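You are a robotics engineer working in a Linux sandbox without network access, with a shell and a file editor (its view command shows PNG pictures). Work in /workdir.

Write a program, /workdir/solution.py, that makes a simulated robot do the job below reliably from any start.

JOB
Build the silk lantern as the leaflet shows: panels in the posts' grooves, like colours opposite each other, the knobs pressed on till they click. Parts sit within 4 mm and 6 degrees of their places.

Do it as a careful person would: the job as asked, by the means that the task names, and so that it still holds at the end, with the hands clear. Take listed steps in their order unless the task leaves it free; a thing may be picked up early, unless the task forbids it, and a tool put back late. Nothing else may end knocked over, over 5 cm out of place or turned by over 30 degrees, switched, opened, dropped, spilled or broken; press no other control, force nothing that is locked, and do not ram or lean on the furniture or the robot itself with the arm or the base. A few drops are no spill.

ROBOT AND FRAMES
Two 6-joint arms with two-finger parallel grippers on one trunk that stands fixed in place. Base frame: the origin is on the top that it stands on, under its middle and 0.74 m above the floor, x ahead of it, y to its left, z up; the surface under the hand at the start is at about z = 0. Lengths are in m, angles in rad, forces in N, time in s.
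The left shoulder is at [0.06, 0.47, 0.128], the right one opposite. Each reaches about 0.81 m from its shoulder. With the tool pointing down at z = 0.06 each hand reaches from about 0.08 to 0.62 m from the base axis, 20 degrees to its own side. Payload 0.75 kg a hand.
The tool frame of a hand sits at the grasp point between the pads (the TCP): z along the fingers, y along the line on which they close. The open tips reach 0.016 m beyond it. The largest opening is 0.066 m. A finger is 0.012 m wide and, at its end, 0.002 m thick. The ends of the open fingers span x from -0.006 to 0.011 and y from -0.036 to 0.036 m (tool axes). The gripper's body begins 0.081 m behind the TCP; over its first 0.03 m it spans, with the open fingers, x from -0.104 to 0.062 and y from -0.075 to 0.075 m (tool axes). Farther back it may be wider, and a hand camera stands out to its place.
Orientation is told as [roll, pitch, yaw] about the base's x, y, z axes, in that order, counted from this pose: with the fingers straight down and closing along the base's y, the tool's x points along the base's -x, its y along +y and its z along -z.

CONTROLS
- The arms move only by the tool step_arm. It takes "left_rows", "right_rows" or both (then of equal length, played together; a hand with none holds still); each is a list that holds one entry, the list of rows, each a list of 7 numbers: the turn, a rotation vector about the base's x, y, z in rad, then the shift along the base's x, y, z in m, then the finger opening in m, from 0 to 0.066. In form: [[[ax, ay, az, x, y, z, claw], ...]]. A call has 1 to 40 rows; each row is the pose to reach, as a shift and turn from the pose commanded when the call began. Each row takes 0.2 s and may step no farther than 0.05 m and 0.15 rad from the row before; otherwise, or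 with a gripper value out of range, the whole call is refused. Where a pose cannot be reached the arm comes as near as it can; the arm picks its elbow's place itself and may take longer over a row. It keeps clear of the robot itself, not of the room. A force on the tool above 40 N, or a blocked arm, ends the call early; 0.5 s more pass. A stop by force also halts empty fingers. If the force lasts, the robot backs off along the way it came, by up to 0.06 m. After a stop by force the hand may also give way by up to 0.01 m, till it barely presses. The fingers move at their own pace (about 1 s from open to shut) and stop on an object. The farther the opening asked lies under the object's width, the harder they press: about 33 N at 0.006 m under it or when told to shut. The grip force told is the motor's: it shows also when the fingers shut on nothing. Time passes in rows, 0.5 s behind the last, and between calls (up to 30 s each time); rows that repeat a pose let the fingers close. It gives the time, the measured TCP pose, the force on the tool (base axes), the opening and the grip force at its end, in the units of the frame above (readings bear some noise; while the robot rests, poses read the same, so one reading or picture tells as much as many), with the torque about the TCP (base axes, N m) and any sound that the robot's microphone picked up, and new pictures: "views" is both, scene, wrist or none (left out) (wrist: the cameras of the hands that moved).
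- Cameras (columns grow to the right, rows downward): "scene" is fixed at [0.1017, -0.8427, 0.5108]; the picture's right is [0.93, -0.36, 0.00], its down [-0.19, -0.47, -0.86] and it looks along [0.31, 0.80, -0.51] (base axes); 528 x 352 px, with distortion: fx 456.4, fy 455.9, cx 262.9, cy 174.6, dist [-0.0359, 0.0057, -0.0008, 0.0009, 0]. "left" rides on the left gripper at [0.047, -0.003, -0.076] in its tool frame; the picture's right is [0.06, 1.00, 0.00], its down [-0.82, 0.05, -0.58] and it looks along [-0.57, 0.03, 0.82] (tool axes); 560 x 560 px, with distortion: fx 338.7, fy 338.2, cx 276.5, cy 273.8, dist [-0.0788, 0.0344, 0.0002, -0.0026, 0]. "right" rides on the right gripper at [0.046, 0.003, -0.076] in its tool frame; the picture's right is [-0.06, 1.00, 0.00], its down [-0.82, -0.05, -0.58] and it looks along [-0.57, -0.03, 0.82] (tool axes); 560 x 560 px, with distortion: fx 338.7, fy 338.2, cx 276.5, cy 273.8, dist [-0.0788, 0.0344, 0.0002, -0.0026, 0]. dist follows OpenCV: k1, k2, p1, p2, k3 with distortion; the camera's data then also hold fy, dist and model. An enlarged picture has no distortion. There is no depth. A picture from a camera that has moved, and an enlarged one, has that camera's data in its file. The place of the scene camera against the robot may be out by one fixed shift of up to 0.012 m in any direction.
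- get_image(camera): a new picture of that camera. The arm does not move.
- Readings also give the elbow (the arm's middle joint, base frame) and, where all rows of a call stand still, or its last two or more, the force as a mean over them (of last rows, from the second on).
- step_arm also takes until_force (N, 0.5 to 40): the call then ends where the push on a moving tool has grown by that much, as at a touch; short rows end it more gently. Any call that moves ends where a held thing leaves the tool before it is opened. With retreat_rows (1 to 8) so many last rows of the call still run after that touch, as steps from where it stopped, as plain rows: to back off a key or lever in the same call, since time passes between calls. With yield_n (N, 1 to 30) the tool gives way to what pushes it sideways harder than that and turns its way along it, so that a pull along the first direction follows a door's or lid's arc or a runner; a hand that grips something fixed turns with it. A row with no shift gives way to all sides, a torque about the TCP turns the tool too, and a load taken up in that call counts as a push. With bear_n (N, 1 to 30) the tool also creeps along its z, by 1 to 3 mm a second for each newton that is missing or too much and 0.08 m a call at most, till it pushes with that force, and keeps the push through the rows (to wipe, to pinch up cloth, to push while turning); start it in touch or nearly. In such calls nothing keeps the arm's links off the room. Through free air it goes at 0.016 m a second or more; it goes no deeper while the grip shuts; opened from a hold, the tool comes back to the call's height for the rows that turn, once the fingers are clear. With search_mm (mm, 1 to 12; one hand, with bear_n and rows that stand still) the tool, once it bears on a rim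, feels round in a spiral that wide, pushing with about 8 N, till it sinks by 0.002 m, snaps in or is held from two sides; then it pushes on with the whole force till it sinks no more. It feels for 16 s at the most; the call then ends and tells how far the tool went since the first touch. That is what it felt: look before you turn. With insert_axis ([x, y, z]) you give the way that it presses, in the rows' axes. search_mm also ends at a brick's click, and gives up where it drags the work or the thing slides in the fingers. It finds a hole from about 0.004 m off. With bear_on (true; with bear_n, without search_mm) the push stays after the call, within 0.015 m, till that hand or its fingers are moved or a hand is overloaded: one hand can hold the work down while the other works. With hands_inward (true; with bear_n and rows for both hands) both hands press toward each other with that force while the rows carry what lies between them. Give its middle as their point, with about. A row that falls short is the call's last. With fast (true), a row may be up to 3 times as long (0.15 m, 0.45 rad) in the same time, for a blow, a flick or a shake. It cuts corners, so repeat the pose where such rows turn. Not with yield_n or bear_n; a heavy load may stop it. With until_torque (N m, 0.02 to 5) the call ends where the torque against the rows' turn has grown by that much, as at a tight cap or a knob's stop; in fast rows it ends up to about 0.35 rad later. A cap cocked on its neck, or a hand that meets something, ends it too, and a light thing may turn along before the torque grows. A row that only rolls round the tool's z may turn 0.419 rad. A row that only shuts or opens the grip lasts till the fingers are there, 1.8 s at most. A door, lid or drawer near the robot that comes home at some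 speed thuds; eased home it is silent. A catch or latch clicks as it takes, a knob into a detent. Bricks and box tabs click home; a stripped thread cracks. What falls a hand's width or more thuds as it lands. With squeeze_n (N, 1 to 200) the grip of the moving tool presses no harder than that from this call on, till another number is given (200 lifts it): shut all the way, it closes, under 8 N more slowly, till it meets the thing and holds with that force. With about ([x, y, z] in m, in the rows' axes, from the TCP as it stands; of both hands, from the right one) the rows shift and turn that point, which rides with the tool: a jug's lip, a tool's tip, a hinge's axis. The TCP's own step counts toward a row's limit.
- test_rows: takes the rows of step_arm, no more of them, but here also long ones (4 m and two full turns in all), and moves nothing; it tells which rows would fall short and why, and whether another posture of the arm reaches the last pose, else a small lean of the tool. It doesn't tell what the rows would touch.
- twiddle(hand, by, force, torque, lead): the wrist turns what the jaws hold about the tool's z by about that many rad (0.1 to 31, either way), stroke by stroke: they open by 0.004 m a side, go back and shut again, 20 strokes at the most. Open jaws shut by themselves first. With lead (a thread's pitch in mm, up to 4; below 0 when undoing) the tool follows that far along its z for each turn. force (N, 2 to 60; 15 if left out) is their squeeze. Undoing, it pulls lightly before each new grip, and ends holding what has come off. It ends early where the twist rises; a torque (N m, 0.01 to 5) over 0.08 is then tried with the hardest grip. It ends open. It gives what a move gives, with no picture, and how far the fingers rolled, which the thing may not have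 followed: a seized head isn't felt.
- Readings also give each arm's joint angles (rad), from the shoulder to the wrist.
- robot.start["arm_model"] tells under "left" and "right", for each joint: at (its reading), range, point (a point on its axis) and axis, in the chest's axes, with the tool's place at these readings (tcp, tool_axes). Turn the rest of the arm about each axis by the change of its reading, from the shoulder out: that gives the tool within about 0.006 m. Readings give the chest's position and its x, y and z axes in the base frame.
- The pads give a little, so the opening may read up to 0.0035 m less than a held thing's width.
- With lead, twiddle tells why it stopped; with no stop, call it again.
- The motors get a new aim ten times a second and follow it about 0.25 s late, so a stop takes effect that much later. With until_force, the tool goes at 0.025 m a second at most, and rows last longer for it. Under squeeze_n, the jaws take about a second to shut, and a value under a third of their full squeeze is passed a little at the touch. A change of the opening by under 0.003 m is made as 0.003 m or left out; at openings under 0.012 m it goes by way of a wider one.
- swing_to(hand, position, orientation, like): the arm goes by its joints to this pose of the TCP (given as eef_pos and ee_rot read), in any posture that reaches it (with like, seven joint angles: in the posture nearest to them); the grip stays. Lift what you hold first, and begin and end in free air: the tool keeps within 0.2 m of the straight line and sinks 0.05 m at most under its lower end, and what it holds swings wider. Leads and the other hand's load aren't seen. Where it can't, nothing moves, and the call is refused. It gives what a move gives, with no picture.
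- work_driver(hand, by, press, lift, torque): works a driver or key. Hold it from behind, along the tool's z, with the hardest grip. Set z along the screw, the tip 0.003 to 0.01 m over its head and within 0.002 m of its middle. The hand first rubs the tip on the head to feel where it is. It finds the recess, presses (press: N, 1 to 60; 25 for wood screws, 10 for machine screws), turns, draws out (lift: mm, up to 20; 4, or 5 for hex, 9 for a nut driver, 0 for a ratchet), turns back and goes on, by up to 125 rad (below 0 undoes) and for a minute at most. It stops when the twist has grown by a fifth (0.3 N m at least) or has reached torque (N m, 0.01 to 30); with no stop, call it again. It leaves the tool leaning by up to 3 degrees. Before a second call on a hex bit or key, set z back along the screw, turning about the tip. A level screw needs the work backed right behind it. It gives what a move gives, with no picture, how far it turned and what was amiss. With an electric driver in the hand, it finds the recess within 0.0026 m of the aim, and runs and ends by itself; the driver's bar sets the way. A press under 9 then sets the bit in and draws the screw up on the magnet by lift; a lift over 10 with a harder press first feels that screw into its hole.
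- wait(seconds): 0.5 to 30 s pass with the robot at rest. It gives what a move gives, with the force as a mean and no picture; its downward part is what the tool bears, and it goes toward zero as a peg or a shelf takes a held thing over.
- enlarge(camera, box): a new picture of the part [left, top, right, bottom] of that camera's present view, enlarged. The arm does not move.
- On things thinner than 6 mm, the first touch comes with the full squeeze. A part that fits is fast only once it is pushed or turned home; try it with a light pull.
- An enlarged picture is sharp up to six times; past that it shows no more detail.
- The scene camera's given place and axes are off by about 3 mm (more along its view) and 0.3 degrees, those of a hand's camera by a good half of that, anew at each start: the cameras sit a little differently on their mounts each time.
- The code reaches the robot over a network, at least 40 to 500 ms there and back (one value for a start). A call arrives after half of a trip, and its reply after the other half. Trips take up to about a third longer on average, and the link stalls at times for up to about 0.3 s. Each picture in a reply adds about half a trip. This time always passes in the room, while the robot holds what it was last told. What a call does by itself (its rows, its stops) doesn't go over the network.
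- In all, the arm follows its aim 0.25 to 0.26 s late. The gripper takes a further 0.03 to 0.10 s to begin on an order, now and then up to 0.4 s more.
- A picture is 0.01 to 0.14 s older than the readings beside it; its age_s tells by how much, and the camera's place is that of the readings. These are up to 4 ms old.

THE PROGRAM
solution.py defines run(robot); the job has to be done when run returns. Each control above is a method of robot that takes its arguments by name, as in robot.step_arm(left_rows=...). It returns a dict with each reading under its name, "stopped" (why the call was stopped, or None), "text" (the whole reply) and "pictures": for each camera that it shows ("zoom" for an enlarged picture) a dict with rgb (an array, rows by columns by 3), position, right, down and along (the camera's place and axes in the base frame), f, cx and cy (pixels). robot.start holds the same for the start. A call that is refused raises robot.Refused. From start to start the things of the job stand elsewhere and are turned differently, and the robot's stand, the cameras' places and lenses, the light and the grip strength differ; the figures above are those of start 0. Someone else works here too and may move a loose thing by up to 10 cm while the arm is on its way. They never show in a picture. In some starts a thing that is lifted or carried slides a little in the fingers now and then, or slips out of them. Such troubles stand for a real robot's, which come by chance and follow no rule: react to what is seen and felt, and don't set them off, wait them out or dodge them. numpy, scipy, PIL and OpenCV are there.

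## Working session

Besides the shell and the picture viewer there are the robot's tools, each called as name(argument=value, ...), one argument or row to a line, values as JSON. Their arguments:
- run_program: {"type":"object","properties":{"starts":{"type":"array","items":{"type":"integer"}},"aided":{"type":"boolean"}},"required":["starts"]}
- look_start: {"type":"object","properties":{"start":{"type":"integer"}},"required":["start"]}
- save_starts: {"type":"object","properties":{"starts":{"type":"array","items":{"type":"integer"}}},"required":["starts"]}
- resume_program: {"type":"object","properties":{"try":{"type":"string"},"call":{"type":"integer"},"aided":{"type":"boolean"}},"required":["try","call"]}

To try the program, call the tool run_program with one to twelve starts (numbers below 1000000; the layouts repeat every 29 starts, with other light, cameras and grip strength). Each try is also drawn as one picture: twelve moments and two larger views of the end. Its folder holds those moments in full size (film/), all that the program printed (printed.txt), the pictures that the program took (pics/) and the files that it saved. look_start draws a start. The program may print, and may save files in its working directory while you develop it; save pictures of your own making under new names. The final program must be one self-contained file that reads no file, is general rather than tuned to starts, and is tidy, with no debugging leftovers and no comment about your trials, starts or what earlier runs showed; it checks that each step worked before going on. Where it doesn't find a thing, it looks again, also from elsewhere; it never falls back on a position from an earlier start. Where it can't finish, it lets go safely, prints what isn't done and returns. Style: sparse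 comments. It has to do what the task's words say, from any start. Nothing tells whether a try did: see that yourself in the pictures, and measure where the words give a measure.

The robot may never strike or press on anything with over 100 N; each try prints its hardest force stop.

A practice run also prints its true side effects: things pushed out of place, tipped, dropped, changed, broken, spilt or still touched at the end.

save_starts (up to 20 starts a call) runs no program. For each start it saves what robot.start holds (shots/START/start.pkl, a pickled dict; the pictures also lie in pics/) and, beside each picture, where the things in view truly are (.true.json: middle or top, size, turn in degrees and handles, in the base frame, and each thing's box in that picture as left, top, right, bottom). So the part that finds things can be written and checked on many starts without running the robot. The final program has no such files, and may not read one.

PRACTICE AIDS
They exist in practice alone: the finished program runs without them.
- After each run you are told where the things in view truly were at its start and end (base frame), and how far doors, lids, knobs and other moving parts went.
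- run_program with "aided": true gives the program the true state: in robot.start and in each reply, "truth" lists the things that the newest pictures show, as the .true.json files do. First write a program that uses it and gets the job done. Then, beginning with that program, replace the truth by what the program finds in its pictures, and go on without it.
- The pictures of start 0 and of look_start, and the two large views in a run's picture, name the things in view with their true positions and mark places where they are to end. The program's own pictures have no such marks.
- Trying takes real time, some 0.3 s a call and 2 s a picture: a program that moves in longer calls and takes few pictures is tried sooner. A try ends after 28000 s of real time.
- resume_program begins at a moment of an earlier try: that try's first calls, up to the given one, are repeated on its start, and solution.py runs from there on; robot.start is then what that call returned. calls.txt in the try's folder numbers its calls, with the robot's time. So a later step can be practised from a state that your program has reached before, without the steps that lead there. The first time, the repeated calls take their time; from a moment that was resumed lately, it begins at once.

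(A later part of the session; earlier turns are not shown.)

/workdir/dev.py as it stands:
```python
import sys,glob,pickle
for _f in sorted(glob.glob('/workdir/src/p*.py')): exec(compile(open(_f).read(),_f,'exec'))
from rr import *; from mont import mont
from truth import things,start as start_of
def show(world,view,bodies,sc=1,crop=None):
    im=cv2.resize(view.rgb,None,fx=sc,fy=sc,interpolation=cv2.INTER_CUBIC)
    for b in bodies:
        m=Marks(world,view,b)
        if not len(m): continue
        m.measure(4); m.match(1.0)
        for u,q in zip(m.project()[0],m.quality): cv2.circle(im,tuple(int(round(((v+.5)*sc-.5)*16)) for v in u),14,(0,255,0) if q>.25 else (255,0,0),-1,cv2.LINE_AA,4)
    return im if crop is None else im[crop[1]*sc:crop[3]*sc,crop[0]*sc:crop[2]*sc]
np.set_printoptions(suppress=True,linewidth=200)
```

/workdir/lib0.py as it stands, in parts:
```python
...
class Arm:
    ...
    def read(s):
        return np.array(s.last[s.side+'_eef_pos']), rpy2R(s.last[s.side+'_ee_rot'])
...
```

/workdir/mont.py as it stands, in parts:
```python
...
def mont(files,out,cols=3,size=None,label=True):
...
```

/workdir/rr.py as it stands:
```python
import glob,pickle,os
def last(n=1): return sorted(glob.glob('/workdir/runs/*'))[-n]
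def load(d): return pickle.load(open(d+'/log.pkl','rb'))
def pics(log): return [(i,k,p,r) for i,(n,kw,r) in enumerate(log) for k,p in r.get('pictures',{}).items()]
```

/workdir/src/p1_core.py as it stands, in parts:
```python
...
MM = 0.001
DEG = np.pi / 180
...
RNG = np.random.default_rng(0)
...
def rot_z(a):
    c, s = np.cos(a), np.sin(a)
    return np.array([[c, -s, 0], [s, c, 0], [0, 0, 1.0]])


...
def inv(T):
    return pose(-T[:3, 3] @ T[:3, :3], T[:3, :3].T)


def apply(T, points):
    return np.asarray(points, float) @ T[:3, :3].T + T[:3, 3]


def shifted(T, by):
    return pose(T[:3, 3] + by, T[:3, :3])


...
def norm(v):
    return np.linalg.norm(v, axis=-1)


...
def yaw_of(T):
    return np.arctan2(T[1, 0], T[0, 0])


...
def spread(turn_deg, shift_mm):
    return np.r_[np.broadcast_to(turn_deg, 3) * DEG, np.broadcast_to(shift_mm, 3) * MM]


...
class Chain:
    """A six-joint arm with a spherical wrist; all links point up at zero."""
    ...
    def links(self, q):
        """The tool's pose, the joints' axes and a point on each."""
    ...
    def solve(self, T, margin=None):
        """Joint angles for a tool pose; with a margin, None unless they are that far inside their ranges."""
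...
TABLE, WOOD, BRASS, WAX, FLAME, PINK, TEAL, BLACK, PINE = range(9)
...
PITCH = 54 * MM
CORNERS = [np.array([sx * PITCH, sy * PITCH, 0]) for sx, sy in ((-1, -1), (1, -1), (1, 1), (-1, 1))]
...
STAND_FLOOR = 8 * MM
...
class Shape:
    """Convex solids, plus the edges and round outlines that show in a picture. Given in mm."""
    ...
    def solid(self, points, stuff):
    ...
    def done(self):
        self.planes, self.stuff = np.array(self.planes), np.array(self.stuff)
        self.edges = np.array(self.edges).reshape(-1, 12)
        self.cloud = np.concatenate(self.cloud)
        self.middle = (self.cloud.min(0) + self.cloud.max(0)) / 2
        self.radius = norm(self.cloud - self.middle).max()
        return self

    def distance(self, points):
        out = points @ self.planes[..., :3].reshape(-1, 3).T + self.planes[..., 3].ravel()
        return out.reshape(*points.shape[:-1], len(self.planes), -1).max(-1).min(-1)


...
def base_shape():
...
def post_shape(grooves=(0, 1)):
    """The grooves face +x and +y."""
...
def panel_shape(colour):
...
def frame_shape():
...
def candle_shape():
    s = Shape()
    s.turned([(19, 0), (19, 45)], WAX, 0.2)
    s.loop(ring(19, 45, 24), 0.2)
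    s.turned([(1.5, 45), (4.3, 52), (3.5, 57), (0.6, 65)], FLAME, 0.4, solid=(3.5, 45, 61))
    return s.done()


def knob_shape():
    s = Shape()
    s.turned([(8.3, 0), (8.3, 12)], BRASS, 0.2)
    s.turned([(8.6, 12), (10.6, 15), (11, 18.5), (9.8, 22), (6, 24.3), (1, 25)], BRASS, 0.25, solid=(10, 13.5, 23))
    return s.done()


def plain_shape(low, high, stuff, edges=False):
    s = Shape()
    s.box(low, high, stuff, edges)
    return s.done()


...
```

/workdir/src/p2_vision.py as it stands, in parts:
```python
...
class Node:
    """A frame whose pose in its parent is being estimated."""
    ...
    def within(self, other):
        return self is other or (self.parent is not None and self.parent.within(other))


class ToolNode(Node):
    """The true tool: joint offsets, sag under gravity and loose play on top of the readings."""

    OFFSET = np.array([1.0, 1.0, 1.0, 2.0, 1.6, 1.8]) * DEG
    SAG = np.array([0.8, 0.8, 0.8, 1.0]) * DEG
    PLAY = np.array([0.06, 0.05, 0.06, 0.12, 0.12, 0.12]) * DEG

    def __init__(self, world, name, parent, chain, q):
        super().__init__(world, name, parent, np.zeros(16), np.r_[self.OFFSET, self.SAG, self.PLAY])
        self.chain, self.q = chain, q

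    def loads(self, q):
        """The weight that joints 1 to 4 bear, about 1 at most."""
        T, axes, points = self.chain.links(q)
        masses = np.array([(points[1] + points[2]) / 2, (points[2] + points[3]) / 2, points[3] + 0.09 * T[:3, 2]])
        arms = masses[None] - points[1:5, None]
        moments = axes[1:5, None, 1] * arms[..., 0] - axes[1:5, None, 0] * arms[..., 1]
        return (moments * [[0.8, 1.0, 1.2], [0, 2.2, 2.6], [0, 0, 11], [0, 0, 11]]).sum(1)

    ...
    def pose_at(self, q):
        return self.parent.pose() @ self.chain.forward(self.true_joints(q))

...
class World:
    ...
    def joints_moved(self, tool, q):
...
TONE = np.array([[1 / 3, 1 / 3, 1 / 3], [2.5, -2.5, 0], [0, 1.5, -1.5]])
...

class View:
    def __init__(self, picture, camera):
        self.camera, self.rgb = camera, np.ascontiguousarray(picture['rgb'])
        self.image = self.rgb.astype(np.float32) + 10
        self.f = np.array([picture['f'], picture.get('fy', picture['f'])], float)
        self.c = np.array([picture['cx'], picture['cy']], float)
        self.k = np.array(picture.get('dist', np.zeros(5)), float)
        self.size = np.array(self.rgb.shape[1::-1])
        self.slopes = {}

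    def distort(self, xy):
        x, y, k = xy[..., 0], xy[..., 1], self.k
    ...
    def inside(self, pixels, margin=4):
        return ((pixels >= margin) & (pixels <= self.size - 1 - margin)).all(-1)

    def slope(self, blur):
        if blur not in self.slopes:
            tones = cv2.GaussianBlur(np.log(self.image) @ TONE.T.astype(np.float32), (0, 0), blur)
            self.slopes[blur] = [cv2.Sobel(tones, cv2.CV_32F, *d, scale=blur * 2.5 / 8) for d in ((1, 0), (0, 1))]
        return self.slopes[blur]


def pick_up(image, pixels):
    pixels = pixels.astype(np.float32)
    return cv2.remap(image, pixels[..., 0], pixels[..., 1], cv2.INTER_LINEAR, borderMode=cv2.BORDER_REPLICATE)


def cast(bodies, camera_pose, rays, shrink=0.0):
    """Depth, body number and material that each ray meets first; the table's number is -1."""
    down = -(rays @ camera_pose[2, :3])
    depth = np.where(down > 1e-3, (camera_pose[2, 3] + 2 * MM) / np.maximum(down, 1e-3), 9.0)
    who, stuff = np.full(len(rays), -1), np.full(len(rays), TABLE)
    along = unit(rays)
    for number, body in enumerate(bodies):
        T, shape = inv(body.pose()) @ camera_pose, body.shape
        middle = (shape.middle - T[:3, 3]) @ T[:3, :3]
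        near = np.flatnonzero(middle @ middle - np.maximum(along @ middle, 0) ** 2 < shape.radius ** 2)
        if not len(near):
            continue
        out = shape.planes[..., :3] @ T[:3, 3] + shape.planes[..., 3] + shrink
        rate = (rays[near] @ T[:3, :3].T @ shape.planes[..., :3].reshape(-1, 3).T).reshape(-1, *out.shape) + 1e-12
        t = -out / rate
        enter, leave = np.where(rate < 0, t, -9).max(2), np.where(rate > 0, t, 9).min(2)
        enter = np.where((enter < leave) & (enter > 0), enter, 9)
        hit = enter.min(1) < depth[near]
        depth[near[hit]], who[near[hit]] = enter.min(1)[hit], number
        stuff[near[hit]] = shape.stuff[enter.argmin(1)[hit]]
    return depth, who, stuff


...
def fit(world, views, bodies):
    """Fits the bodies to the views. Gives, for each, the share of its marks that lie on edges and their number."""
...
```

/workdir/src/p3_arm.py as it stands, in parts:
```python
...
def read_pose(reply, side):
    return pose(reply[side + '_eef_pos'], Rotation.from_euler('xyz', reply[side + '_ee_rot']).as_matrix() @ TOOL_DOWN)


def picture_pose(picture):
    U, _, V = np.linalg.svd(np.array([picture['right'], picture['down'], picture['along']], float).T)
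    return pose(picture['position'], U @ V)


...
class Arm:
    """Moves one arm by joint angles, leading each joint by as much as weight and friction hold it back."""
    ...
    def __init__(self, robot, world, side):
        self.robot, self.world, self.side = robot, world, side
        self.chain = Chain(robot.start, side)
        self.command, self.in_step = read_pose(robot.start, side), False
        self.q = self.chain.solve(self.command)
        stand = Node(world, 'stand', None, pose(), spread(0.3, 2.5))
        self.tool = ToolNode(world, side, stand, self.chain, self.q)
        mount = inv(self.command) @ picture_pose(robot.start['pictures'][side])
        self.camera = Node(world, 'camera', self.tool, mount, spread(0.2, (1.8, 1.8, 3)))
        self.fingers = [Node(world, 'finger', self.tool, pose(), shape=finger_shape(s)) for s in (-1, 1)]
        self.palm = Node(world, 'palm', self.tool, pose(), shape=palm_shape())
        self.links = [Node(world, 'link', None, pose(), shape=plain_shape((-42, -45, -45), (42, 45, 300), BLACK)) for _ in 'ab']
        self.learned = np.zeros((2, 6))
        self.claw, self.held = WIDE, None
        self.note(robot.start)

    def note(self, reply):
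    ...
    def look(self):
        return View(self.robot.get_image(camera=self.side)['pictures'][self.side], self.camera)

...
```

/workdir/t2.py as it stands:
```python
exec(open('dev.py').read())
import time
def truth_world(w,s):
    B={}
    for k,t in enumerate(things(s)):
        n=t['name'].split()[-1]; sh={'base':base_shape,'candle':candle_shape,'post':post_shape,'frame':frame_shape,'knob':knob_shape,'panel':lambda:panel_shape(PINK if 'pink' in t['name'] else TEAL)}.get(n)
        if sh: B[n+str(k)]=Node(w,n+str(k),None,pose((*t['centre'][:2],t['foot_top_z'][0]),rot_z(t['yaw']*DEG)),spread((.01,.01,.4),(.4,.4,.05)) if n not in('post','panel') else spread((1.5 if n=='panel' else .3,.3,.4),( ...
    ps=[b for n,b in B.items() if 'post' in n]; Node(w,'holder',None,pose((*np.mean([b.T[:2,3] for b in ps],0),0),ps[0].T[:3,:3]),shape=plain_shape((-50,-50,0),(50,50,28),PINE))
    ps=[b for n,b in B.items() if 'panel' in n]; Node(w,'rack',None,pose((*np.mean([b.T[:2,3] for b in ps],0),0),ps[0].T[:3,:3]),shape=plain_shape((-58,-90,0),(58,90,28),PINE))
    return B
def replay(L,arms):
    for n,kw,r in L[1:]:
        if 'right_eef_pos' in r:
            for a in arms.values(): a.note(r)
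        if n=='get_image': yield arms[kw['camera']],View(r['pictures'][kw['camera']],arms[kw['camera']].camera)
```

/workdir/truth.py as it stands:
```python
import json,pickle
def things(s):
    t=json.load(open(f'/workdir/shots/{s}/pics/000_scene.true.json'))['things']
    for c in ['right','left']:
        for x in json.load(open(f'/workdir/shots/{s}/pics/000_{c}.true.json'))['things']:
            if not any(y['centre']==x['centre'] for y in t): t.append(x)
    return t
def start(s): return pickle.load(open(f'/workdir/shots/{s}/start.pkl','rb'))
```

View /workdir/v/a.png

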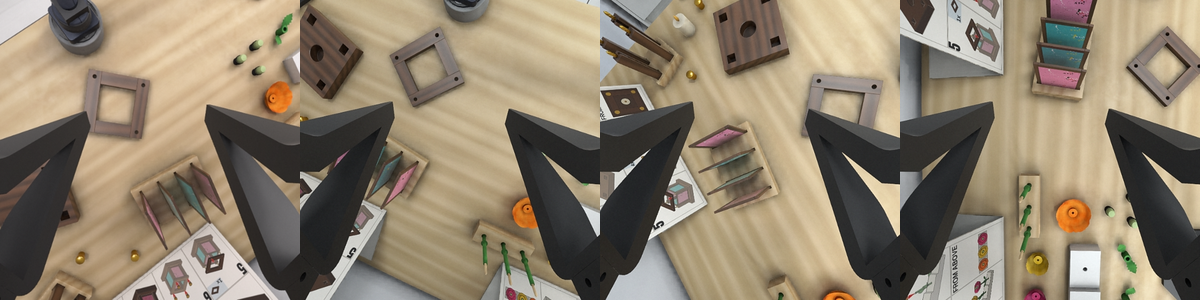

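```bash
cd /workdir && python - <<'E'
s=open('src/p2_vision.py').read()
s=s.replace("(enter < leave) & (enter > 0), enter, 9)","(enter < leave) & (enter > 0.02), enter, 9)")
s=s.replace("OFFSET = np.array([1.0, 1.0, 1.0, 2.0, 1.6, 1.8]) * DEG","OFFSET = np.array([1.2, 1.0, 1.0, 2.6, 2.0, 2.4]) * DEG")
a=s.index("LOOKS = "); b=s.index("class View")
s=s[:a]+'''LOOKS = np.array([[0, 0, 0], [-0.65, 0.2, -0.1], [-0.5, 0.3, 1.0], [0.15, -0.2, -0.17], [-0.2, 0.5, 0.7],
                  [-0.35, 0.76, -0.48], [-0.55, -1.25, -0.28], [-1.2, -0.28, -0.3], [0, 0, 0]])


def above(value, limit, soft):
    return np.clip((value - limit) / (2 * soft) + 0.5, 0, 1)


def likeness(tones, stuff):
    light, red, yellow = np.moveaxis(tones, -1, 0)
    rosy = red - yellow
    if stuff in (TABLE, PINE):
        return above(0.13, np.abs(rosy), 0.04) * above(yellow, -0.1, 0.04) * above(0.3, yellow, 0.1)
    if stuff == WOOD:
        return above(rosy, 0.12, 0.05) * above(0.75, rosy, 0.1) * above(-0.03, light, 0.05)
    if stuff in (BRASS, FLAME):
        return above(yellow, 0.35, 0.15) * above(0.1, rosy, 0.1) * above(red, -0.5, 0.1)
    if stuff == WAX:
        return above(-0.09, yellow, 0.04) * above(light, -0.3, 0.15) * above(0.16, np.abs(rosy), 0.05)
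    if stuff == PINK:
        return above(rosy, 0.75, 0.15) * above(-0.1, yellow, 0.1)
    if stuff == TEAL:
        return above(-0.6, red, 0.15) * above(0.1, yellow, 0.1)
    return above(-0.5, light, 0.15) * above(0.14, rosy, 0.05) * above(-0.12, yellow, 0.05)


'''+s[b:]
s=s.replace('''        self.slopes = {}

''','''        self.slopes, self.maps = {}, {}
        self.q = camera.parent.q
        self.tones = np.log(self.image) @ TONE.T.astype(np.float32)

    def pose(self):
        return self.camera.parent.pose_at(self.q) @ self.camera.T

    def balance(self, world):
        """Notes what the fingers hide, and takes the table's colour as zero."""
        grid = np.stack(np.meshgrid(*(np.arange(2, n, 4) for n in self.size)), -1)
        rays, bodies, T = self.rays(grid.reshape(-1, 2)), world.bodies(), self.pose()
        depth, who, _ = cast(bodies, T, rays, -1.5 * MM)
        robot = np.array([b.shape.stuff[0] == BLACK or b.within(self.camera.parent) for b in bodies] + [False])[who]
        self.open = cv2.resize((~robot).reshape(grid.shape[:2]).astype(np.float32), tuple(self.size))
        x, y, _ = apply(T, rays * depth[:, None]).T
        tones = self.tones[2::4, 2::4].reshape(-1, 3)[(who < 0) & (x > 0.1) & (x < 0.52) & (np.abs(y + 0.17) < 0.38)]
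        known = self.camera.table
        if len(known) >= 3:
            tones = tones[norm(tones[:, 1:] - np.median(known, 0)[1:]) < 0.15]
        if len(tones) > 400:
            middle = np.median(tones, 0)
            middle = np.median(tones[np.argsort(norm(tones - middle))[:len(tones) * 2 // 3]], 0)
            known.append(middle)
        self.tones = self.tones - np.float32(known[-1] if known else np.median(self.tones, (0, 1)))
        return self

    def map(self, stuff):
        if stuff not in self.maps:
            self.maps[stuff] = likeness(cv2.GaussianBlur(self.tones, (0, 0), 0.8), stuff).astype(np.float32)
        return self.maps[stuff]

''')
s=s.replace("tones = cv2.GaussianBlur(np.log(self.image) @ TONE.T.astype(np.float32), (0, 0), blur)","tones = cv2.GaussianBlur(self.tones, (0, 0), blur)")
s+='''

def colour_match(world, view, body):
    """The share of the body's expected pixels that have its colours, and how many pixels those are."""
    T = view.pose()
    seen = apply(inv(T) @ body.pose(), body.shape.cloud)
    if seen[:, 2].max() < 0.02:
        return 0.0, 0
    pixels = view.pixels(seen[seen[:, 2] > 0.01])
    low, high = np.clip([pixels.min(0), pixels.max(0)], 0, view.size - 1)
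    pixels, bodies = RNG.uniform(low, high, (1200, 2)), world.bodies()
    _, who, stuff = cast(bodies, T, view.rays(pixels), 0.5 * MM)
    mine = who == bodies.index(body)
    total = sum(pick_up(view.map(s), pixels[None, mine & (stuff == s)]).sum() for s in set(stuff[mine]))
    return total / max(mine.sum(), 1), int(mine.mean() * np.prod(high - low))


# ---------------------------------------------------------------- finding things on the table

CELL = 2.5 * MM


def pattern(parts, heights):
    """Level cuts through (shape, pose) parts: for each material, where it is (+) and just is not (-)."""
    reach = int((max(norm(apply(T, shape.cloud)[:, :2]).max() for shape, T in parts) + 0.022) / CELL)
    grid = np.stack(np.meshgrid(*[np.arange(-reach, reach + 1) * CELL] * 2), -1)
    cuts = []
    for z in heights:
        points = np.concatenate([grid, np.full((*grid.shape[:2], 1), z)], -1)
        gap = np.concatenate([(apply(inv(T), points) @ shape.planes[..., :3].transpose(0, 2, 1)[:, None]
                               + shape.planes[:, None, None, :, 3]).max(-1) for shape, T in parts])
        stuffs = np.concatenate([shape.stuff for shape, _ in parts])
        inner = gap < np.maximum(gap.min() + 1.3 * MM, -1.5 * MM) if gap.min() > -3 * MM else gap < -1.5 * MM
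        stuff = max(set(stuffs), key=lambda s: inner[stuffs == s].sum())
        inner = inner[stuffs == stuff].any(0)
        away = cv2.distanceTransform((~inner).astype(np.uint8), cv2.DIST_L2, 5) * CELL
        outer = (away > 7 * MM) & (away < 18 * MM)
        cuts.append((stuff, z, (inner / inner.sum() - outer / outer.sum()).astype(np.float32)))
    return cuts


class Plan:
    """The views laid over each other on level planes."""

    def __init__(self, views, low=(0.0, -0.66), high=(0.76, 0.32)):
        self.views, self.low, self.cuts, self.pixels = views, np.array(low), {}, {}
        self.grid = np.stack(np.meshgrid(*(np.arange(a, b, CELL) for a, b in zip(low, high))), -1).astype(np.float32)

    def cut(self, stuff, z):
        if (stuff, z) not in self.cuts:
            total, count = 0, 0
            for view in self.views:
                seen = apply(inv(view.pose()), np.concatenate([self.grid, np.full_like(self.grid[..., :1], z)], -1))
                pixels = view.pixels(seen)
                weight = view.inside(pixels, 2) * (seen[..., 2] > 0.05) * pick_up(view.open, pixels)
                total, count = total + weight * pick_up(view.map(stuff), pixels), count + weight
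            self.cuts[stuff, z] = (total / np.maximum(count + 0.3 * (len(self.views) > 1), 1)).astype(np.float32)
        return self.cuts[stuff, z]

    def search(self, cuts, yaws=(0.0,), count=6, apart=0.025):
        """The best places for a pattern, as (score, pose)."""
        scores = np.zeros((len(yaws), *self.grid.shape[:2]), np.float32)
        for stuff, z, kernel in cuts:
            for score, yaw in zip(scores, yaws):
                turn = cv2.getRotationMatrix2D((len(kernel) // 2,) * 2, -yaw / DEG, 1)
                score += cv2.filter2D(self.cut(stuff, z), -1, cv2.warpAffine(kernel, turn, kernel.shape),
                                      borderType=cv2.BORDER_CONSTANT) / len(cuts)
        best, found = scores.max(0), []
        for _ in range(count):
            i, j = np.unravel_index(best.argmax(), best.shape)
            found.append((float(best[i, j]), pose(np.r_[self.grid[i, j], 0], rot_z(yaws[scores[:, i, j].argmax()]))))
            best[norm(self.grid - self.grid[i, j]) < apart] = -9
        return found
'''
open('src/p2_vision.py','w').write(s)
s=open('src/p3_arm.py').read()
s=s.replace("""        self.fingers = [Node""","""        self.camera.table = []
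        self.fingers = [Node""")
s=s.replace("""['pictures'][self.side], self.camera)""","""['pictures'][self.side], self.camera).balance(self.world)""")
open('src/p3_arm.py','w').write(s)
s=open('t2.py').read()
s=s.replace("arms[kw['camera']].camera)","arms[kw['camera']].camera).balance(arms['right'].world)")
open('t2.py','w').write(s)
E
cat > a2.py <<'E'
exec(open('t2.py').read())
Q=np.arange(0,90,5)*DEG
for s in map(int,sys.argv[1:]):
    L=load(f'runs/009_start{s}'); t0=time.time()
    class R: start=L[0][2]
    w=World(); arms={k:Arm(R,w,k) for k in('right','left')}; views=[]; base=None; log=[]
    for k,(a,v) in enumerate(replay(L,arms)):
        views.append(v)
        if k in(0,8): fit(w,[v],a.fingers)
        if base is None:
            c=Plan([v]).search(pattern([(base_shape(),pose())],[0.027]),Q,3,0.06); log.append([round(x[0],2) for x in c])
            if c[0][0]>.55: base=Node(w,'base',None,c[0][1],spread((.01,.01,4),(25,25,.05)),base_shape())
        if base: f=fit(w,[v],[base]); log.append('%.1f/%d'%f[base])
        if k==7:
            c=Plan(views).search(pattern([(frame_shape(),pose())],[0.009]),Q,3,0.06); frame=Node(w,'frame',None,c[0][1],spread((.01,.01,4),(6,6,.05)),frame_shape())
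        if k>7: f=fit(w,[v],[frame]); log.append('f%.1f/%d'%f[frame])
    P=Plan(views); T={}
    for t in things(s): T.setdefault(t['name'].split()[-1],[]).append(t['centre'][:2])
    T['holder']=[np.mean(T['post'],0)]
    print(s,*log,'%.0fs'%(time.time()-t0))
    for n,parts,hs,yaws,cnt in(('base',[(base_shape(),pose())],[.027],Q,2),('frame',[(frame_shape(),pose())],[.009],Q,2),('candle',[(candle_shape(),pose())],[.025,.043,.054],[0],2),('knob',[(knob_shape(),pose())],[.018],[0],6),
        ('holder',[(post_shape(),pose(c*30/54+Z*.008)) for c in CORNERS],[.09,.135,.156],Q,2),
        ('panel',[(panel_shape(PINK),pose(Z*.008))],[.07,.1,.118],np.arange(0,180,4)*DEG,3),('panel',[(panel_shape(TEAL),pose(Z*.008))],[.07,.1,.118],np.arange(0,180,4)*DEG,3)):
        c=P.search(pattern(parts,hs),yaws,cnt,0.03 if n in('knob','panel') else .06); print('   ',n,' '.join('%.2f(%.0f)'%(sc,norm(np.array(T[n])-X_[:2,3]).min()*1e3) for sc,X_ in c),end='')
    print(' %.0fs'%(time.time()-t0))
    if s==13: mont([np.uint8(np.dstack(x)*255) for x in ([P.cut(WOOD,.027),P.cut(TABLE,0.),P.cut(WAX,0.)],[P.cut(BRASS,.018),P.cut(WOOD,.135),P.cut(WAX,.043)],[P.cut(PINK,.1),P.cut(TEAL,.1),P.cut(WOOD,.118)],[P.cut(WAX,.1),P.cut(WAX,.2),P.cut(WAX,.0)])],'v/a.png',4)
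E
(OMP_NUM_THREADS=1 python a2.py 2 4 5 6 8 >v/o1 & OMP_NUM_THREADS=1 python a2.py 10 13 16 18 21 >v/o2; wait); cat v/o1 v/o2
```

```text
2 [0.99, 0.47, 0.38] 0.9/194 1.0/191 0.9/197 1.0/4 0.9/65 0.8/187 0.6/114 1.0/162 1.0/147 f0.6/219 1.0/199 f0.9/35 0.9/115 f0.7/115 3s
    base 0.86(5) 0.48(303)    frame 0.90(10) 0.32(315)    candle 0.52(4) 0.35(460)    knob 0.86(6) 0.78(8) 0.74(7) 0.72(6) 0.66(492) 0.62(497)    holder 0.60(6) 0.32(63)    panel 0.61(10) 0.54(5) 0.54(8)    panel 0.61(10) 0.54(5) 0.54(8) 8s
4 [0.97, 0.43, 0.41] 0.8/227 1.0/200 1.0/85 0.0/0 0.0/0 0.7/174 0.7/89 0.7/142 1.0/196 f0.8/206 0.9/214 f0.9/217 0.9/145 f0.7/162 3s
    base 0.88(9) 0.49(247)    frame 0.93(8) 0.33(233)    candle 0.60(8) 0.34(276)    knob 0.86(9) 0.85(8) 0.80(11) 0.73(7) 0.71(408) 0.69(411)    holder 0.63(8) 0.31(68)    panel 0.55(6) 0.54(8) 0.47(7)    panel 0.55(6) 0.54(8) 0.47(7) 7s
5 [0.87, 0.45, 0.44] 0.8/185 0.9/180 1.0/94 0.0/0 0.0/0 0.7/228 0.7/159 0.8/219 0.9/88 f0.6/237 0.9/225 f0.5/112 0.8/123 f1.0/202 2s
    base 0.88(11) 0.49(272)    frame 0.92(8) 0.33(271)    candle 0.76(12) 0.34(529)    knob 0.88(8) 0.86(12) 0.76(11) 0.76(14) 0.68(406) 0.63(415)    holder 0.59(14) 0.35(59)    panel 0.63(8) 0.57(8) 0.48(5)    panel 0.63(8) 0.57(8) 0.48(5) 6s
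6 [0.91, 0.45, 0.42] 0.9/223 0.9/173 1.0/86 0.0/0 0.0/0 0.7/160 0.8/156 0.9/167 1.0/187 f0.7/210 0.8/226 f0.8/104 0.9/136 f0.8/156 2s
    base 0.88(0) 0.49(226)    frame 0.90(1) 0.31(222)    candle 0.74(3) 0.35(305)    knob 0.85(2) 0.85(3) 0.83(2) 0.81(2) 0.71(559) 0.71(562)    holder 0.63(1) 0.33(60)    panel 0.58(1) 0.53(3) 0.52(4)    panel 0.58(1) 0.53(3) 0.52(4) 6s
8 [0.53, 0.52, 0.41] [0.99, 0.52, 0.48] 0.9/210 0.8/217 0.8/65 0.7/31 1.0/41 1.0/2 0.9/49 1.0/171 f0.7/225 1.0/180 f0.8/151 0.0/0 f0.9/204 2s
    base 0.85(10) 0.49(272)    frame 0.92(8) 0.32(279)    candle 0.78(8) 0.33(435)    knob 0.88(8) 0.86(8) 0.85(9) 0.84(9) 0.66(540) 0.64(547)    holder 0.66(7) 0.34(64)    panel 0.62(8) 0.59(8) 0.57(6)    panel 0.62(8) 0.59(8) 0.57(6) 7s
10 [0.97, 0.52, 0.4] 0.9/187 0.9/193 1.0/186 0.8/82 0.8/95 0.8/188 0.6/113 0.9/181 1.0/145 f0.5/222 1.0/205 f0.5/143 0.9/79 f0.8/220 2s
    base 0.85(4) 0.48(240)    frame 0.92(6) 0.33(231)    candle 0.68(6) 0.33(280)    knob 0.85(7) 0.85(4) 0.79(9) 0.75(5) 0.71(443) 0.70(445)    holder 0.61(8) 0.34(57)    panel 0.62(4) 0.52(6) 0.50(5)    panel 0.62(4) 0.52(6) 0.50(5) 7s
13 [0.99, 0.48, 0.39] 0.9/188 1.0/212 0.9/213 0.9/32 1.0/57 0.7/198 0.5/124 1.0/156 0.8/178 f0.5/225 0.9/216 f0.5/118 1.0/29 f0.6/223 2s
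    base 0.85(4) 0.49(275)    frame 0.93(4) 0.32(267)    candle 0.78(3) 0.33(541)    knob 0.84(3) 0.79(5) 0.77(3) 0.75(105) 0.73(675) 0.71(664)    holder 0.63(3) 0.33(58)    panel 0.59(2) 0.56(3) 0.42(8)    panel 0.59(2) 0.56(3) 0.42(8) 7s
16 [0.7, 0.51, 0.35] 0.8/193 0.9/179 0.9/192 0.9/61 0.0/0 0.9/108 0.8/74 0.8/105 0.8/156 f0.8/199 0.9/206 f0.9/94 0.0/0 f0.7/216 2s
    base 0.83(3) 0.47(278)    frame 0.92(3) 0.32(265)    candle 0.78(5) 0.32(494)    knob 0.88(5) 0.87(6) 0.86(4) 0.84(4) 0.72(429) 0.68(425)    holder 0.67(5) 0.34(57)    panel 0.60(2) 0.57(6) 0.56(5)    panel 0.60(2) 0.57(6) 0.56(5) 7s
18 [0.56, 0.5, 0.42] 0.4/179 0.7/185 0.9/86 0.0/0 0.0/0 0.9/98 0.9/80 0.5/165 0.9/194 f0.7/190 0.9/241 f0.8/127 1.0/84 f0.6/164 2s
    base 0.79(6) 0.48(286)    frame 0.91(9) 0.32(269)    candle 0.77(7) 0.34(265)    knob 0.86(8) 0.84(8) 0.81(7) 0.78(2) 0.69(370) 0.65(371)    holder 0.61(7) 0.30(54)    panel 0.58(8) 0.54(9) 0.44(11)    panel 0.58(8) 0.54(9) 0.44(11) 7s
21 [0.94, 0.46, 0.42] 0.8/251 1.0/179 0.8/139 0.9/41 0.0/0 1.0/92 1.0/38 1.0/68 0.9/136 f0.7/241 0.9/189 f0.5/196 1.0/19 f0.9/142 2s
    base 0.84(4) 0.47(205)    frame 0.91(3) 0.34(199)    candle 0.60(2) 0.34(527)    knob 0.87(1) 0.87(1) 0.84(4) 0.77(4) 0.73(529) 0.71(522)    holder 0.64(3) 0.32(58)    panel 0.64(2) 0.61(1) 0.57(3)    panel 0.64(2) 0.61(1) 0.57(3) 7s
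```

View /workdir/v/a.png

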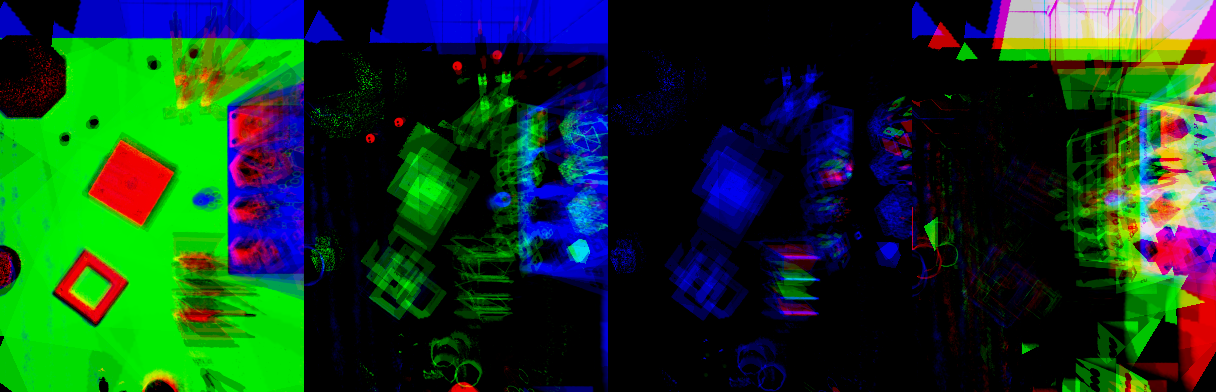

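```bash
cd /workdir && cat > a1.py <<'E'
exec(open('dev.py').read())
A=[]
for d in sorted(glob.glob('runs/009*')):
    rec=pickle.load(open(d+'/rec.pkl','rb')); L=load(d); st=L[0][2]
    for side,q0,qt,qr,qc,ok in rec:
        ch=Chain(st,side); t=ToolNode(World(),'t',None,ch,q0)
        r=[r for n,k,r in L if n=='step_arm' and np.abs(ch.solve(read_pose(r,side))-qr).max()<1e-9][0]
        T,ax,pt=ch.links(qr); tau=np.cross(ax,T[:3,3]-pt)@r[side+'_ft_force']+ax@r[side+'_moment']
        A.append(np.r_[qc-qr,tau,0,t.loads(qr),0])
A=np.array(A)
for j in range(6):
    F=np.c_[np.ones(len(A)),A[:,12+j],A[:,6+j]]; c=np.linalg.lstsq(F,A[:,j],rcond=None)[0]; print(j,(c*1e3).round(1),'K',round(-1/c[2],1),'res',((A[:,j]-F@c).std()*1e3).round(1),'tau',A[:,6+j].std().round(2))
E
python a1.py
python - <<'E'
s=open('/workdir/src/p2_vision.py').read()
a=s.index("        inner = gap < np.maximum"); b=s.index("        away = cv2.dist")
s=s[:a]+'''        gap = {s: gap[stuffs == s].min(0) for s in set(stuffs)}
        areas = {s: g < (-1.5 * MM if g.min() < -4 * MM else 1.3 * MM) for s, g in gap.items()}
        stuff, inner = max(areas.items(), key=lambda item: item[1].sum())
'''+s[b:]
open('/workdir/src/p2_vision.py','w').write(s)
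E
cat > src/p4_scene.py <<'E'


# ---------------------------------------------------------------- what is where

QUARTER = np.arange(0, 90, 5) * DEG
HALF = np.arange(0, 180, 4) * DEG
ON_TABLE = spread((0.01, 0.01, 3), (4, 4, 0.05))
IN_STAND = {'post': spread((0.3, 0.3, 3), (3, 3, 0.2)), 'panel': spread((1.8, 0.2, 2.5), (4, 3, 0.2))}


def leaflet_shape():
    s = Shape()
    s.solid([(x, y, z) for y in (-215, 215) for x, z in ((-3, 0), (125, 270), (200, 270), (200, 0))], WAX)
    return s.done()


def leaflet_pattern():
    """Bare table before its foot and beside it, paper behind."""
    x, y = np.meshgrid(*[np.arange(-100, 101) * CELL / MM] * 2)
    before = (x > -25) & (x < -3) & (np.abs(y) < 205)
    behind = (x > 2) & (x < 16) & (np.abs(y) < 205)
    beside = (x > 2) & (x < 16) & (np.abs(np.abs(y) - 232) < 12)
    kernel = (behind / behind.sum() - 0.8 * before / before.sum() - 0.2 * beside / beside.sum()).astype(np.float32)
    return [(WAX, 0.0, kernel), (TABLE, 0.0, -kernel)]


def groove_signs(world, view, post):
    """For each face of a post, how much darker its middle is than its flanks, and on how many points."""
    T = inv(view.pose()) @ post.pose()
    signs = np.zeros((4, 2))
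    for k in range(4):
        F = T @ pose(R=rot_z(k * np.pi / 2))
        eye = inv(F)[:3, 3] - X * 0.01
        if eye[0] < max(0.02, 0.4 * abs(eye[1])):
            continue
        points = apply(F, np.array([(10, y, z) for z in range(30, 135, 5) for y in (-6.6, 0, 6.6)]) * MM)
        pixels = view.pixels(points)
        depth = cast(world.bodies(), view.pose(), points / points[:, 2:], 0.3 * MM)[0]
        good = ((depth > points[:, 2] - 2 * MM) & view.inside(pixels)).reshape(-1, 3).all(1)
        light = pick_up(view.tones, pixels[None])[0, :, 0].reshape(-1, 3)[good]
        signs[k] = np.clip(np.minimum(light[:, 0], light[:, 2]) - light[:, 1], -0.1, 0.4).sum(), good.sum()
    return signs


class Scene:
    """Finds the parts and keeps track of them."""

    def __init__(self, robot):
        self.robot, self.world = robot, World()
        self.right, self.left = Arm(robot, self.world, 'right'), Arm(robot, self.world, 'left')
        self.shapes = {'base': base_shape(), 'candle': candle_shape(), 'post': post_shape(), 'frame': frame_shape(),
                       'knob': knob_shape(), PINK: panel_shape(PINK), TEAL: panel_shape(TEAL)}
        self.parts, self.views, self.base = [], [], None
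        for name, low, high in (('unseen', (100, -650, 0), (800, 800, 172)), ('back', (560, -650, 0), (900, 800, 265)),
                                ('other work', (150, 290, 0), (800, 800, 60)), ('other stand', (450, 270, 0), (800, 800, 170)),
                                ('other leaflet', (560, 250, 0), (800, 800, 270)), ('pole', (-150, -45, 0), (42, 45, 600))):
            self.world.keep_out[name] = plain_shape(low, high, BLACK), pose()
        for arm in (self.right, self.left):
            self.world.keep_out[arm.side] = plain_shape((-90, -75, -128), (75, 75, 30), BLACK), pose(arm.chain.shoulder)

    def all(self, name):
        return [part for part in self.parts if part.name == name]

    def add(self, name, T, sigma=ON_TABLE, kind=None):
        self.parts.append(Node(self.world, name, None, T, sigma, self.shapes[kind or name]))
        return self.parts[-1]

    def refit(self, views, parts):
        """Fits parts to earlier views, one after the other."""
        for view in views:
            tool, now = view.camera.parent, view.camera.parent.q
            self.world.joints_moved(tool, view.q)
            fit(self.world, [view], parts)
            self.world.joints_moved(tool, now)

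    def take_in(self, view):
        """Uses one more view of the survey; the base is the first thing to be looked for."""
        self.views.append(view)
        if self.base is None:
            score, T = Plan([view]).search(pattern([(self.shapes['base'], pose())], [0.027]), QUARTER, 1)[0]
            if score < 0.75:
                return
            self.base = self.add('base', T, spread((0.01, 0.01, 4), (25, 25, 0.05)))
            self.refit(self.views[::-1], [self.base])
        else:
            fit(self.world, [view], self.parts)

    def find_parts(self):
        """Looks through the views so far for what is still missing."""
        plan, shapes, new = Plan(self.views), self.shapes, len(self.parts)
        score, T = plan.search(leaflet_pattern(), np.arange(-24, 25, 3) * DEG, 1)[0]
        if score > 0.4:
            self.world.keep_out['back'] = leaflet_shape(), T
        self.note = [('leaf', score, T)]

        def spots(parts, heights, yaws, least, apart):
            for score, T in plan.search(pattern(parts, heights), yaws, 9, apart):
                if score > least and T[1, 3] < 0.25 and self.world.keep_out['back'][0].distance(
                        apply(inv(self.world.keep_out['back'][1]), T[:3, 3])) > 0:
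                    yield score, T

        def vacant(T, room):
            return all(norm((part.pose() - T)[:2, 3]) > room for part in self.parts)

        for name, heights, yaws, least, count in (('frame', [0.009], QUARTER, 0.6, 1), ('candle', [0.025, 0.043, 0.054], [0], 0.42, 1),
                                                  ('knob', [0.018], [0], 0.5, 4)):
            for _, T in spots([(shapes[name], pose())], heights, yaws, least, 0.02):
                if len(self.all(name)) < count and vacant(T, 0.02):
                    self.add(name, T)
        places = [pose(c * 0.03 / PITCH + Z * STAND_FLOOR) for c in CORNERS]
        for _, T in spots([(shapes['post'], p) for p in places], [0.09, 0.135, 0.156], QUARTER, 0.42, 0.06):
            if not self.all('post'):
                self.holder = Node(self.world, 'holder', None, T, shape=plain_shape((-50, -50, 0), (50, 50, 28), PINE))
                for p in places:
                    self.add('post', T @ p, IN_STAND['post'])
        for colour in (PINK, TEAL):
            for score, T in spots([(shapes[colour], pose(Z * STAND_FLOOR))], [0.07, 0.1, 0.118], HALF, 0.3, 0.03):
                self.note.append((colour, score, T))
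                if sum(p.shape is shapes[colour] for p in self.parts) < 2 and vacant(T, 0.03):
                    self.add('panel', shifted(T, Z * STAND_FLOOR), IN_STAND['panel'], colour)
        self.parts.sort(key=lambda part: -part.shape.radius)
        return len(self.parts) > new
E
cat > a2.py <<'E'
exec(open('t2.py').read())
for s in map(int,sys.argv[1:]):
    L=load(f'runs/009_start{s}'); t0=time.time()
    class R: start=L[0][2]
    S=Scene(R); w=S.world
    for k,(a,v) in enumerate(replay(L,{'left':S.left,'right':S.right})):
        if k in(0,8): fit(w,[v],a.fingers)
        S.take_in(v)
        if k in(7,10):
            S.find_parts(); S.refit(S.views,S.parts); print(s,len(S.parts),'leaf %.2f'%S.note[0][1],S.note[0][2][:2,3].round(2),round(yaw_of(S.note[0][2])/DEG),[(int(c),round(x,2)) for c,x,_ in S.note[1:]],end=' ')
    TT=things(s); tb=[t for t in TT if 'base' in t['name']][0]; B=pose((*tb['centre'][:2],0),rot_z(tb['yaw']*DEG)); G=min((B@pose(R=rot_z(k*np.pi/2))@inv(S.base.T) for k in range(4)),key=lambda G:abs(yaw_of(G)))
    print('\n   err',[round(min(norm(apply(G@p.T,p.shape.middle)[:2]-t['centre'][:2]) for t in TT if p.name in t['name'])*1e3) for p in S.parts],'%.0fs'%(time.time()-t0))
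    for p in S.all('post'):
        g=sum(groove_signs(w,v,p) for v in S.views); t=min(TT,key=lambda t:norm((G@p.T)[:2,3]-t['centre'][:2])); k=round((t['yaw']*DEG-yaw_of(G@p.T))/(np.pi/2))%4
        print('   ',' '.join('%.2f/%d'%(a/max(n,1),n) for a,n in np.roll(g,-k,0)),end=' |')
    print()
    if s==13:
        p=L[0][2]['pictures']['scene']; v=View(p,S.right.camera); im=cv2.resize(p['rgb'],None,fx=1.5,fy=1.5); sh,T=w.keep_out['back']
        for u in v.pixels(apply(inv(picture_pose(p))@G@T,sh.cloud))*1.5: cv2.circle(im,tuple(np.int32(u)),2,(255,0,0),-1)
        cv2.imwrite('v/a.png',im[...,::-1])
E
(OMP_NUM_THREADS=1 python a2.py 2 4 5 6 8 >v/o1 & OMP_NUM_THREADS=1 python a2.py 10 13 16 18 21 >v/o2; wait); cat v/o1 v/o2
```

```text
0 [ 0.9  0.  -0.2] K 4597.1 res 3.6 tau 0.3
1 [ -9.3 -10.2  11.2] K -89.0 res 9.5 tau 0.29
2 [-8.5  0.3 -7.2] K 139.5 res 6.6 tau 0.81
3 [  0.5 -10.6  -5.5] K 182.9 res 3.3 tau 0.12
4 [ 1.  -9.3 -2.3] K 433.0 res 4.9 tau 0.65
5 [ -0.3   0.  -11.5] K 87.3 res 4.2 tau 0.02
2 14 leaf 0.79 [ 0.57 -0.18] -3 [(5, 0.43), (5, 0.42), (6, 0.49), (6, 0.4), (6, 0.31)] 2 14 leaf 0.80 [ 0.57 -0.19] -3 [(5, 0.47), (5, 0.42), (6, 0.47), (6, 0.4), (6, 0.3)] 
   err [0, 1, 2, 3, 2, 2, 3, 9, 3, 4, 1, 2, 2, 1] 17s
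    0.40/21 0.38/116 -0.08/76 -0.01/42 |    0.36/42 0.00/0 -0.09/93 -0.05/89 |    0.37/94 0.40/37 0.00/0 -0.09/74 |    0.40/24 0.40/16 -0.08/85 -0.09/104 |
4 15 leaf 0.84 [ 0.58 -0.19] 0 [(5, 0.51), (5, 0.42), (5, 0.32), (5, 0.3), (6, 0.44), (6, 0.44), (6, 0.33)] 4 15 leaf 0.86 [ 0.58 -0.19] 0 [(5, 0.39), (5, 0.37), (6, 0.48), (6, 0.37), (6, 0.31), (6, 0.31)] 
   err [0, 2, 3, 3, 3, 3, 3, 2, 11, 12, 3, 0, 1, 2, 2] 17s
    0.40/42 0.00/0 -0.08/81 -0.04/88 |    0.40/67 0.37/42 0.00/0 -0.09/68 |    0.38/42 0.40/21 -0.08/77 -0.09/98 |    0.40/21 0.36/101 -0.08/71 -0.01/42 |
5 15 leaf 0.88 [ 0.57 -0.22] 0 [(5, 0.53), (5, 0.5), (5, 0.36), (5, 0.31), (5, 0.3), (6, 0.43), (6, 0.42)] 5 15 leaf 0.91 [ 0.56 -0.22] 0 [(5, 0.5), (5, 0.39), (5, 0.33), (6, 0.5), (6, 0.34), (6, 0.32), (6, 0.3)] 
   err [0, 3, 3, 3, 3, 2, 2, 4, 5, 4, 2, 1, 1, 2, 2] 17s
    -0.05/21 0.17/100 -0.05/39 0.00/0 |    0.00/0 0.00/0 -0.05/92 -0.03/75 |    0.09/74 0.00/0 -0.07/21 -0.08/100 |    0.00/0 0.27/42 -0.04/98 -0.03/42 |
6 13 leaf 0.87 [ 0.57 -0.21] -3 [(5, 0.44), (5, 0.31)] 6 15 leaf 0.85 [ 0.57 -0.21] -3 [(5, 0.45), (5, 0.38), (5, 0.3), (6, 0.43), (6, 0.39)] 
   err [0, 2, 3, 3, 2, 3, 2, 36, 4, 3, 3, 1, 3, 1, 2] 16s
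    0.00/0 -0.10/21 -0.04/84 -0.01/35 |    0.28/103 0.31/21 -0.02/21 -0.09/62 |    0.00/0 0.40/42 -0.06/92 -0.05/90 |    0.40/42 0.11/66 -0.01/47 0.00/0 |
8 15 leaf 0.82 [ 0.6  -0.24] -3 [(5, 0.56), (5, 0.38), (5, 0.38), (5, 0.31), (6, 0.44), (6, 0.31)] 8 15 leaf 0.88 [ 0.58 -0.25] 0 [(5, 0.52), (5, 0.46), (5, 0.31), (5, 0.3), (6, 0.44), (6, 0.37)] 
   err [0, 1, 2, 2, 4, 1, 3, 27, 4, 1, 1, 0, 2, 2, 1] 18s
    0.37/21 0.39/43 -0.07/42 0.00/0 |    0.00/0 0.26/21 -0.05/52 -0.05/33 |    0.15/42 0.33/21 -0.04/21 -0.08/101 |    0.38/42 0.40/21 -0.08/105 -0.10/42 |
10 15 leaf 0.85 [ 0.56 -0.17] 0 [(5, 0.58), (5, 0.53), (5, 0.35), (5, 0.33), (5, 0.31), (6, 0.45), (6, 0.42)] 10 15 leaf 0.93 [ 0.56 -0.17] 0 [(5, 0.5), (5, 0.48), (6, 0.47), (6, 0.32)] 
   err [0, 2, 1, 2, 1, 1, 3, 2, 2, 2, 2, 2, 2, 1, 0] 18s
    0.40/63 0.26/67 -0.03/21 -0.02/21 |    0.36/42 0.40/42 -0.09/64 -0.07/36 |    0.35/42 0.40/42 -0.04/42 -0.06/122 |    0.40/40 0.40/63 -0.07/126 -0.08/30 |
13 15 leaf 0.83 [ 0.57 -0.19] 0 [(5, 0.52), (5, 0.47), (5, 0.32), (5, 0.31), (5, 0.3), (6, 0.5), (6, 0.38), (6, 0.33), (6, 0.32)] 13 15 leaf 0.88 [ 0.56 -0.19] 0 [(5, 0.43), (5, 0.41), (6, 0.53), (6, 0.33), (6, 0.32), (6, 0.32)] 
   err [0, 1, 1, 1, 1, 2, 8, 1, 3, 3, 1, 103, 2, 1, 2] 17s
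    0.00/0 0.00/0 -0.07/51 -0.02/62 |    0.37/100 0.35/42 0.00/0 -0.08/92 |    0.34/42 0.40/21 -0.07/100 -0.08/99 |    -0.05/21 0.12/65 -0.06/69 0.00/0 |
16 15 leaf 0.89 [ 0.57 -0.18] 0 [(5, 0.58), (5, 0.47), (5, 0.33), (5, 0.32), (6, 0.42), (6, 0.41)] 16 15 leaf 0.91 [ 0.57 -0.18] 0 [(5, 0.56), (5, 0.39), (5, 0.33), (5, 0.3), (6, 0.43), (6, 0.35)] 
   err [0, 0, 2, 2, 2, 1, 1, 2, 6, 1, 1, 2, 3, 1, 0] 17s
    0.40/19 0.40/42 -0.08/21 0.00/0 |    0.00/0 0.31/21 -0.09/39 -0.03/51 |    0.40/63 0.40/21 -0.04/21 -0.10/99 |    0.29/21 0.40/19 -0.10/110 -0.09/29 |
18 15 leaf 0.90 [ 0.57 -0.16] 0 [(5, 0.59), (5, 0.46), (5, 0.34), (5, 0.34), (6, 0.43), (6, 0.31)] 18 15 leaf 0.92 [ 0.57 -0.16] 0 [(5, 0.48), (5, 0.39), (6, 0.43), (6, 0.31)] 
   err [0, 1, 2, 2, 2, 1, 3, 2, 9, 4, 1, 1, 1, 1, 0] 18s
    0.40/21 0.39/42 -0.07/74 -0.06/72 |    0.40/88 0.40/42 -0.05/21 -0.09/76 |    0.40/50 0.40/38 -0.05/84 -0.09/84 |    0.40/37 0.20/101 -0.04/102 0.01/34 |
21 14 leaf 0.85 [ 0.57 -0.18] 0 [(5, 0.53), (5, 0.4), (6, 0.44)] 21 15 leaf 0.90 [ 0.57 -0.18] 0 [(5, 0.5), (5, 0.44), (6, 0.44), (6, 0.42)] 
   err [0, 1, 1, 1, 1, 1, 2, 2, 6, 2, 2, 0, 0, 1, 1] 17s
    0.36/21 0.37/54 -0.01/43 0.00/0 |    0.00/0 0.34/21 -0.05/67 -0.06/75 |    0.27/80 0.40/42 0.00/0 -0.08/82 |    0.39/42 0.40/21 -0.05/114 -0.08/51 |
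```

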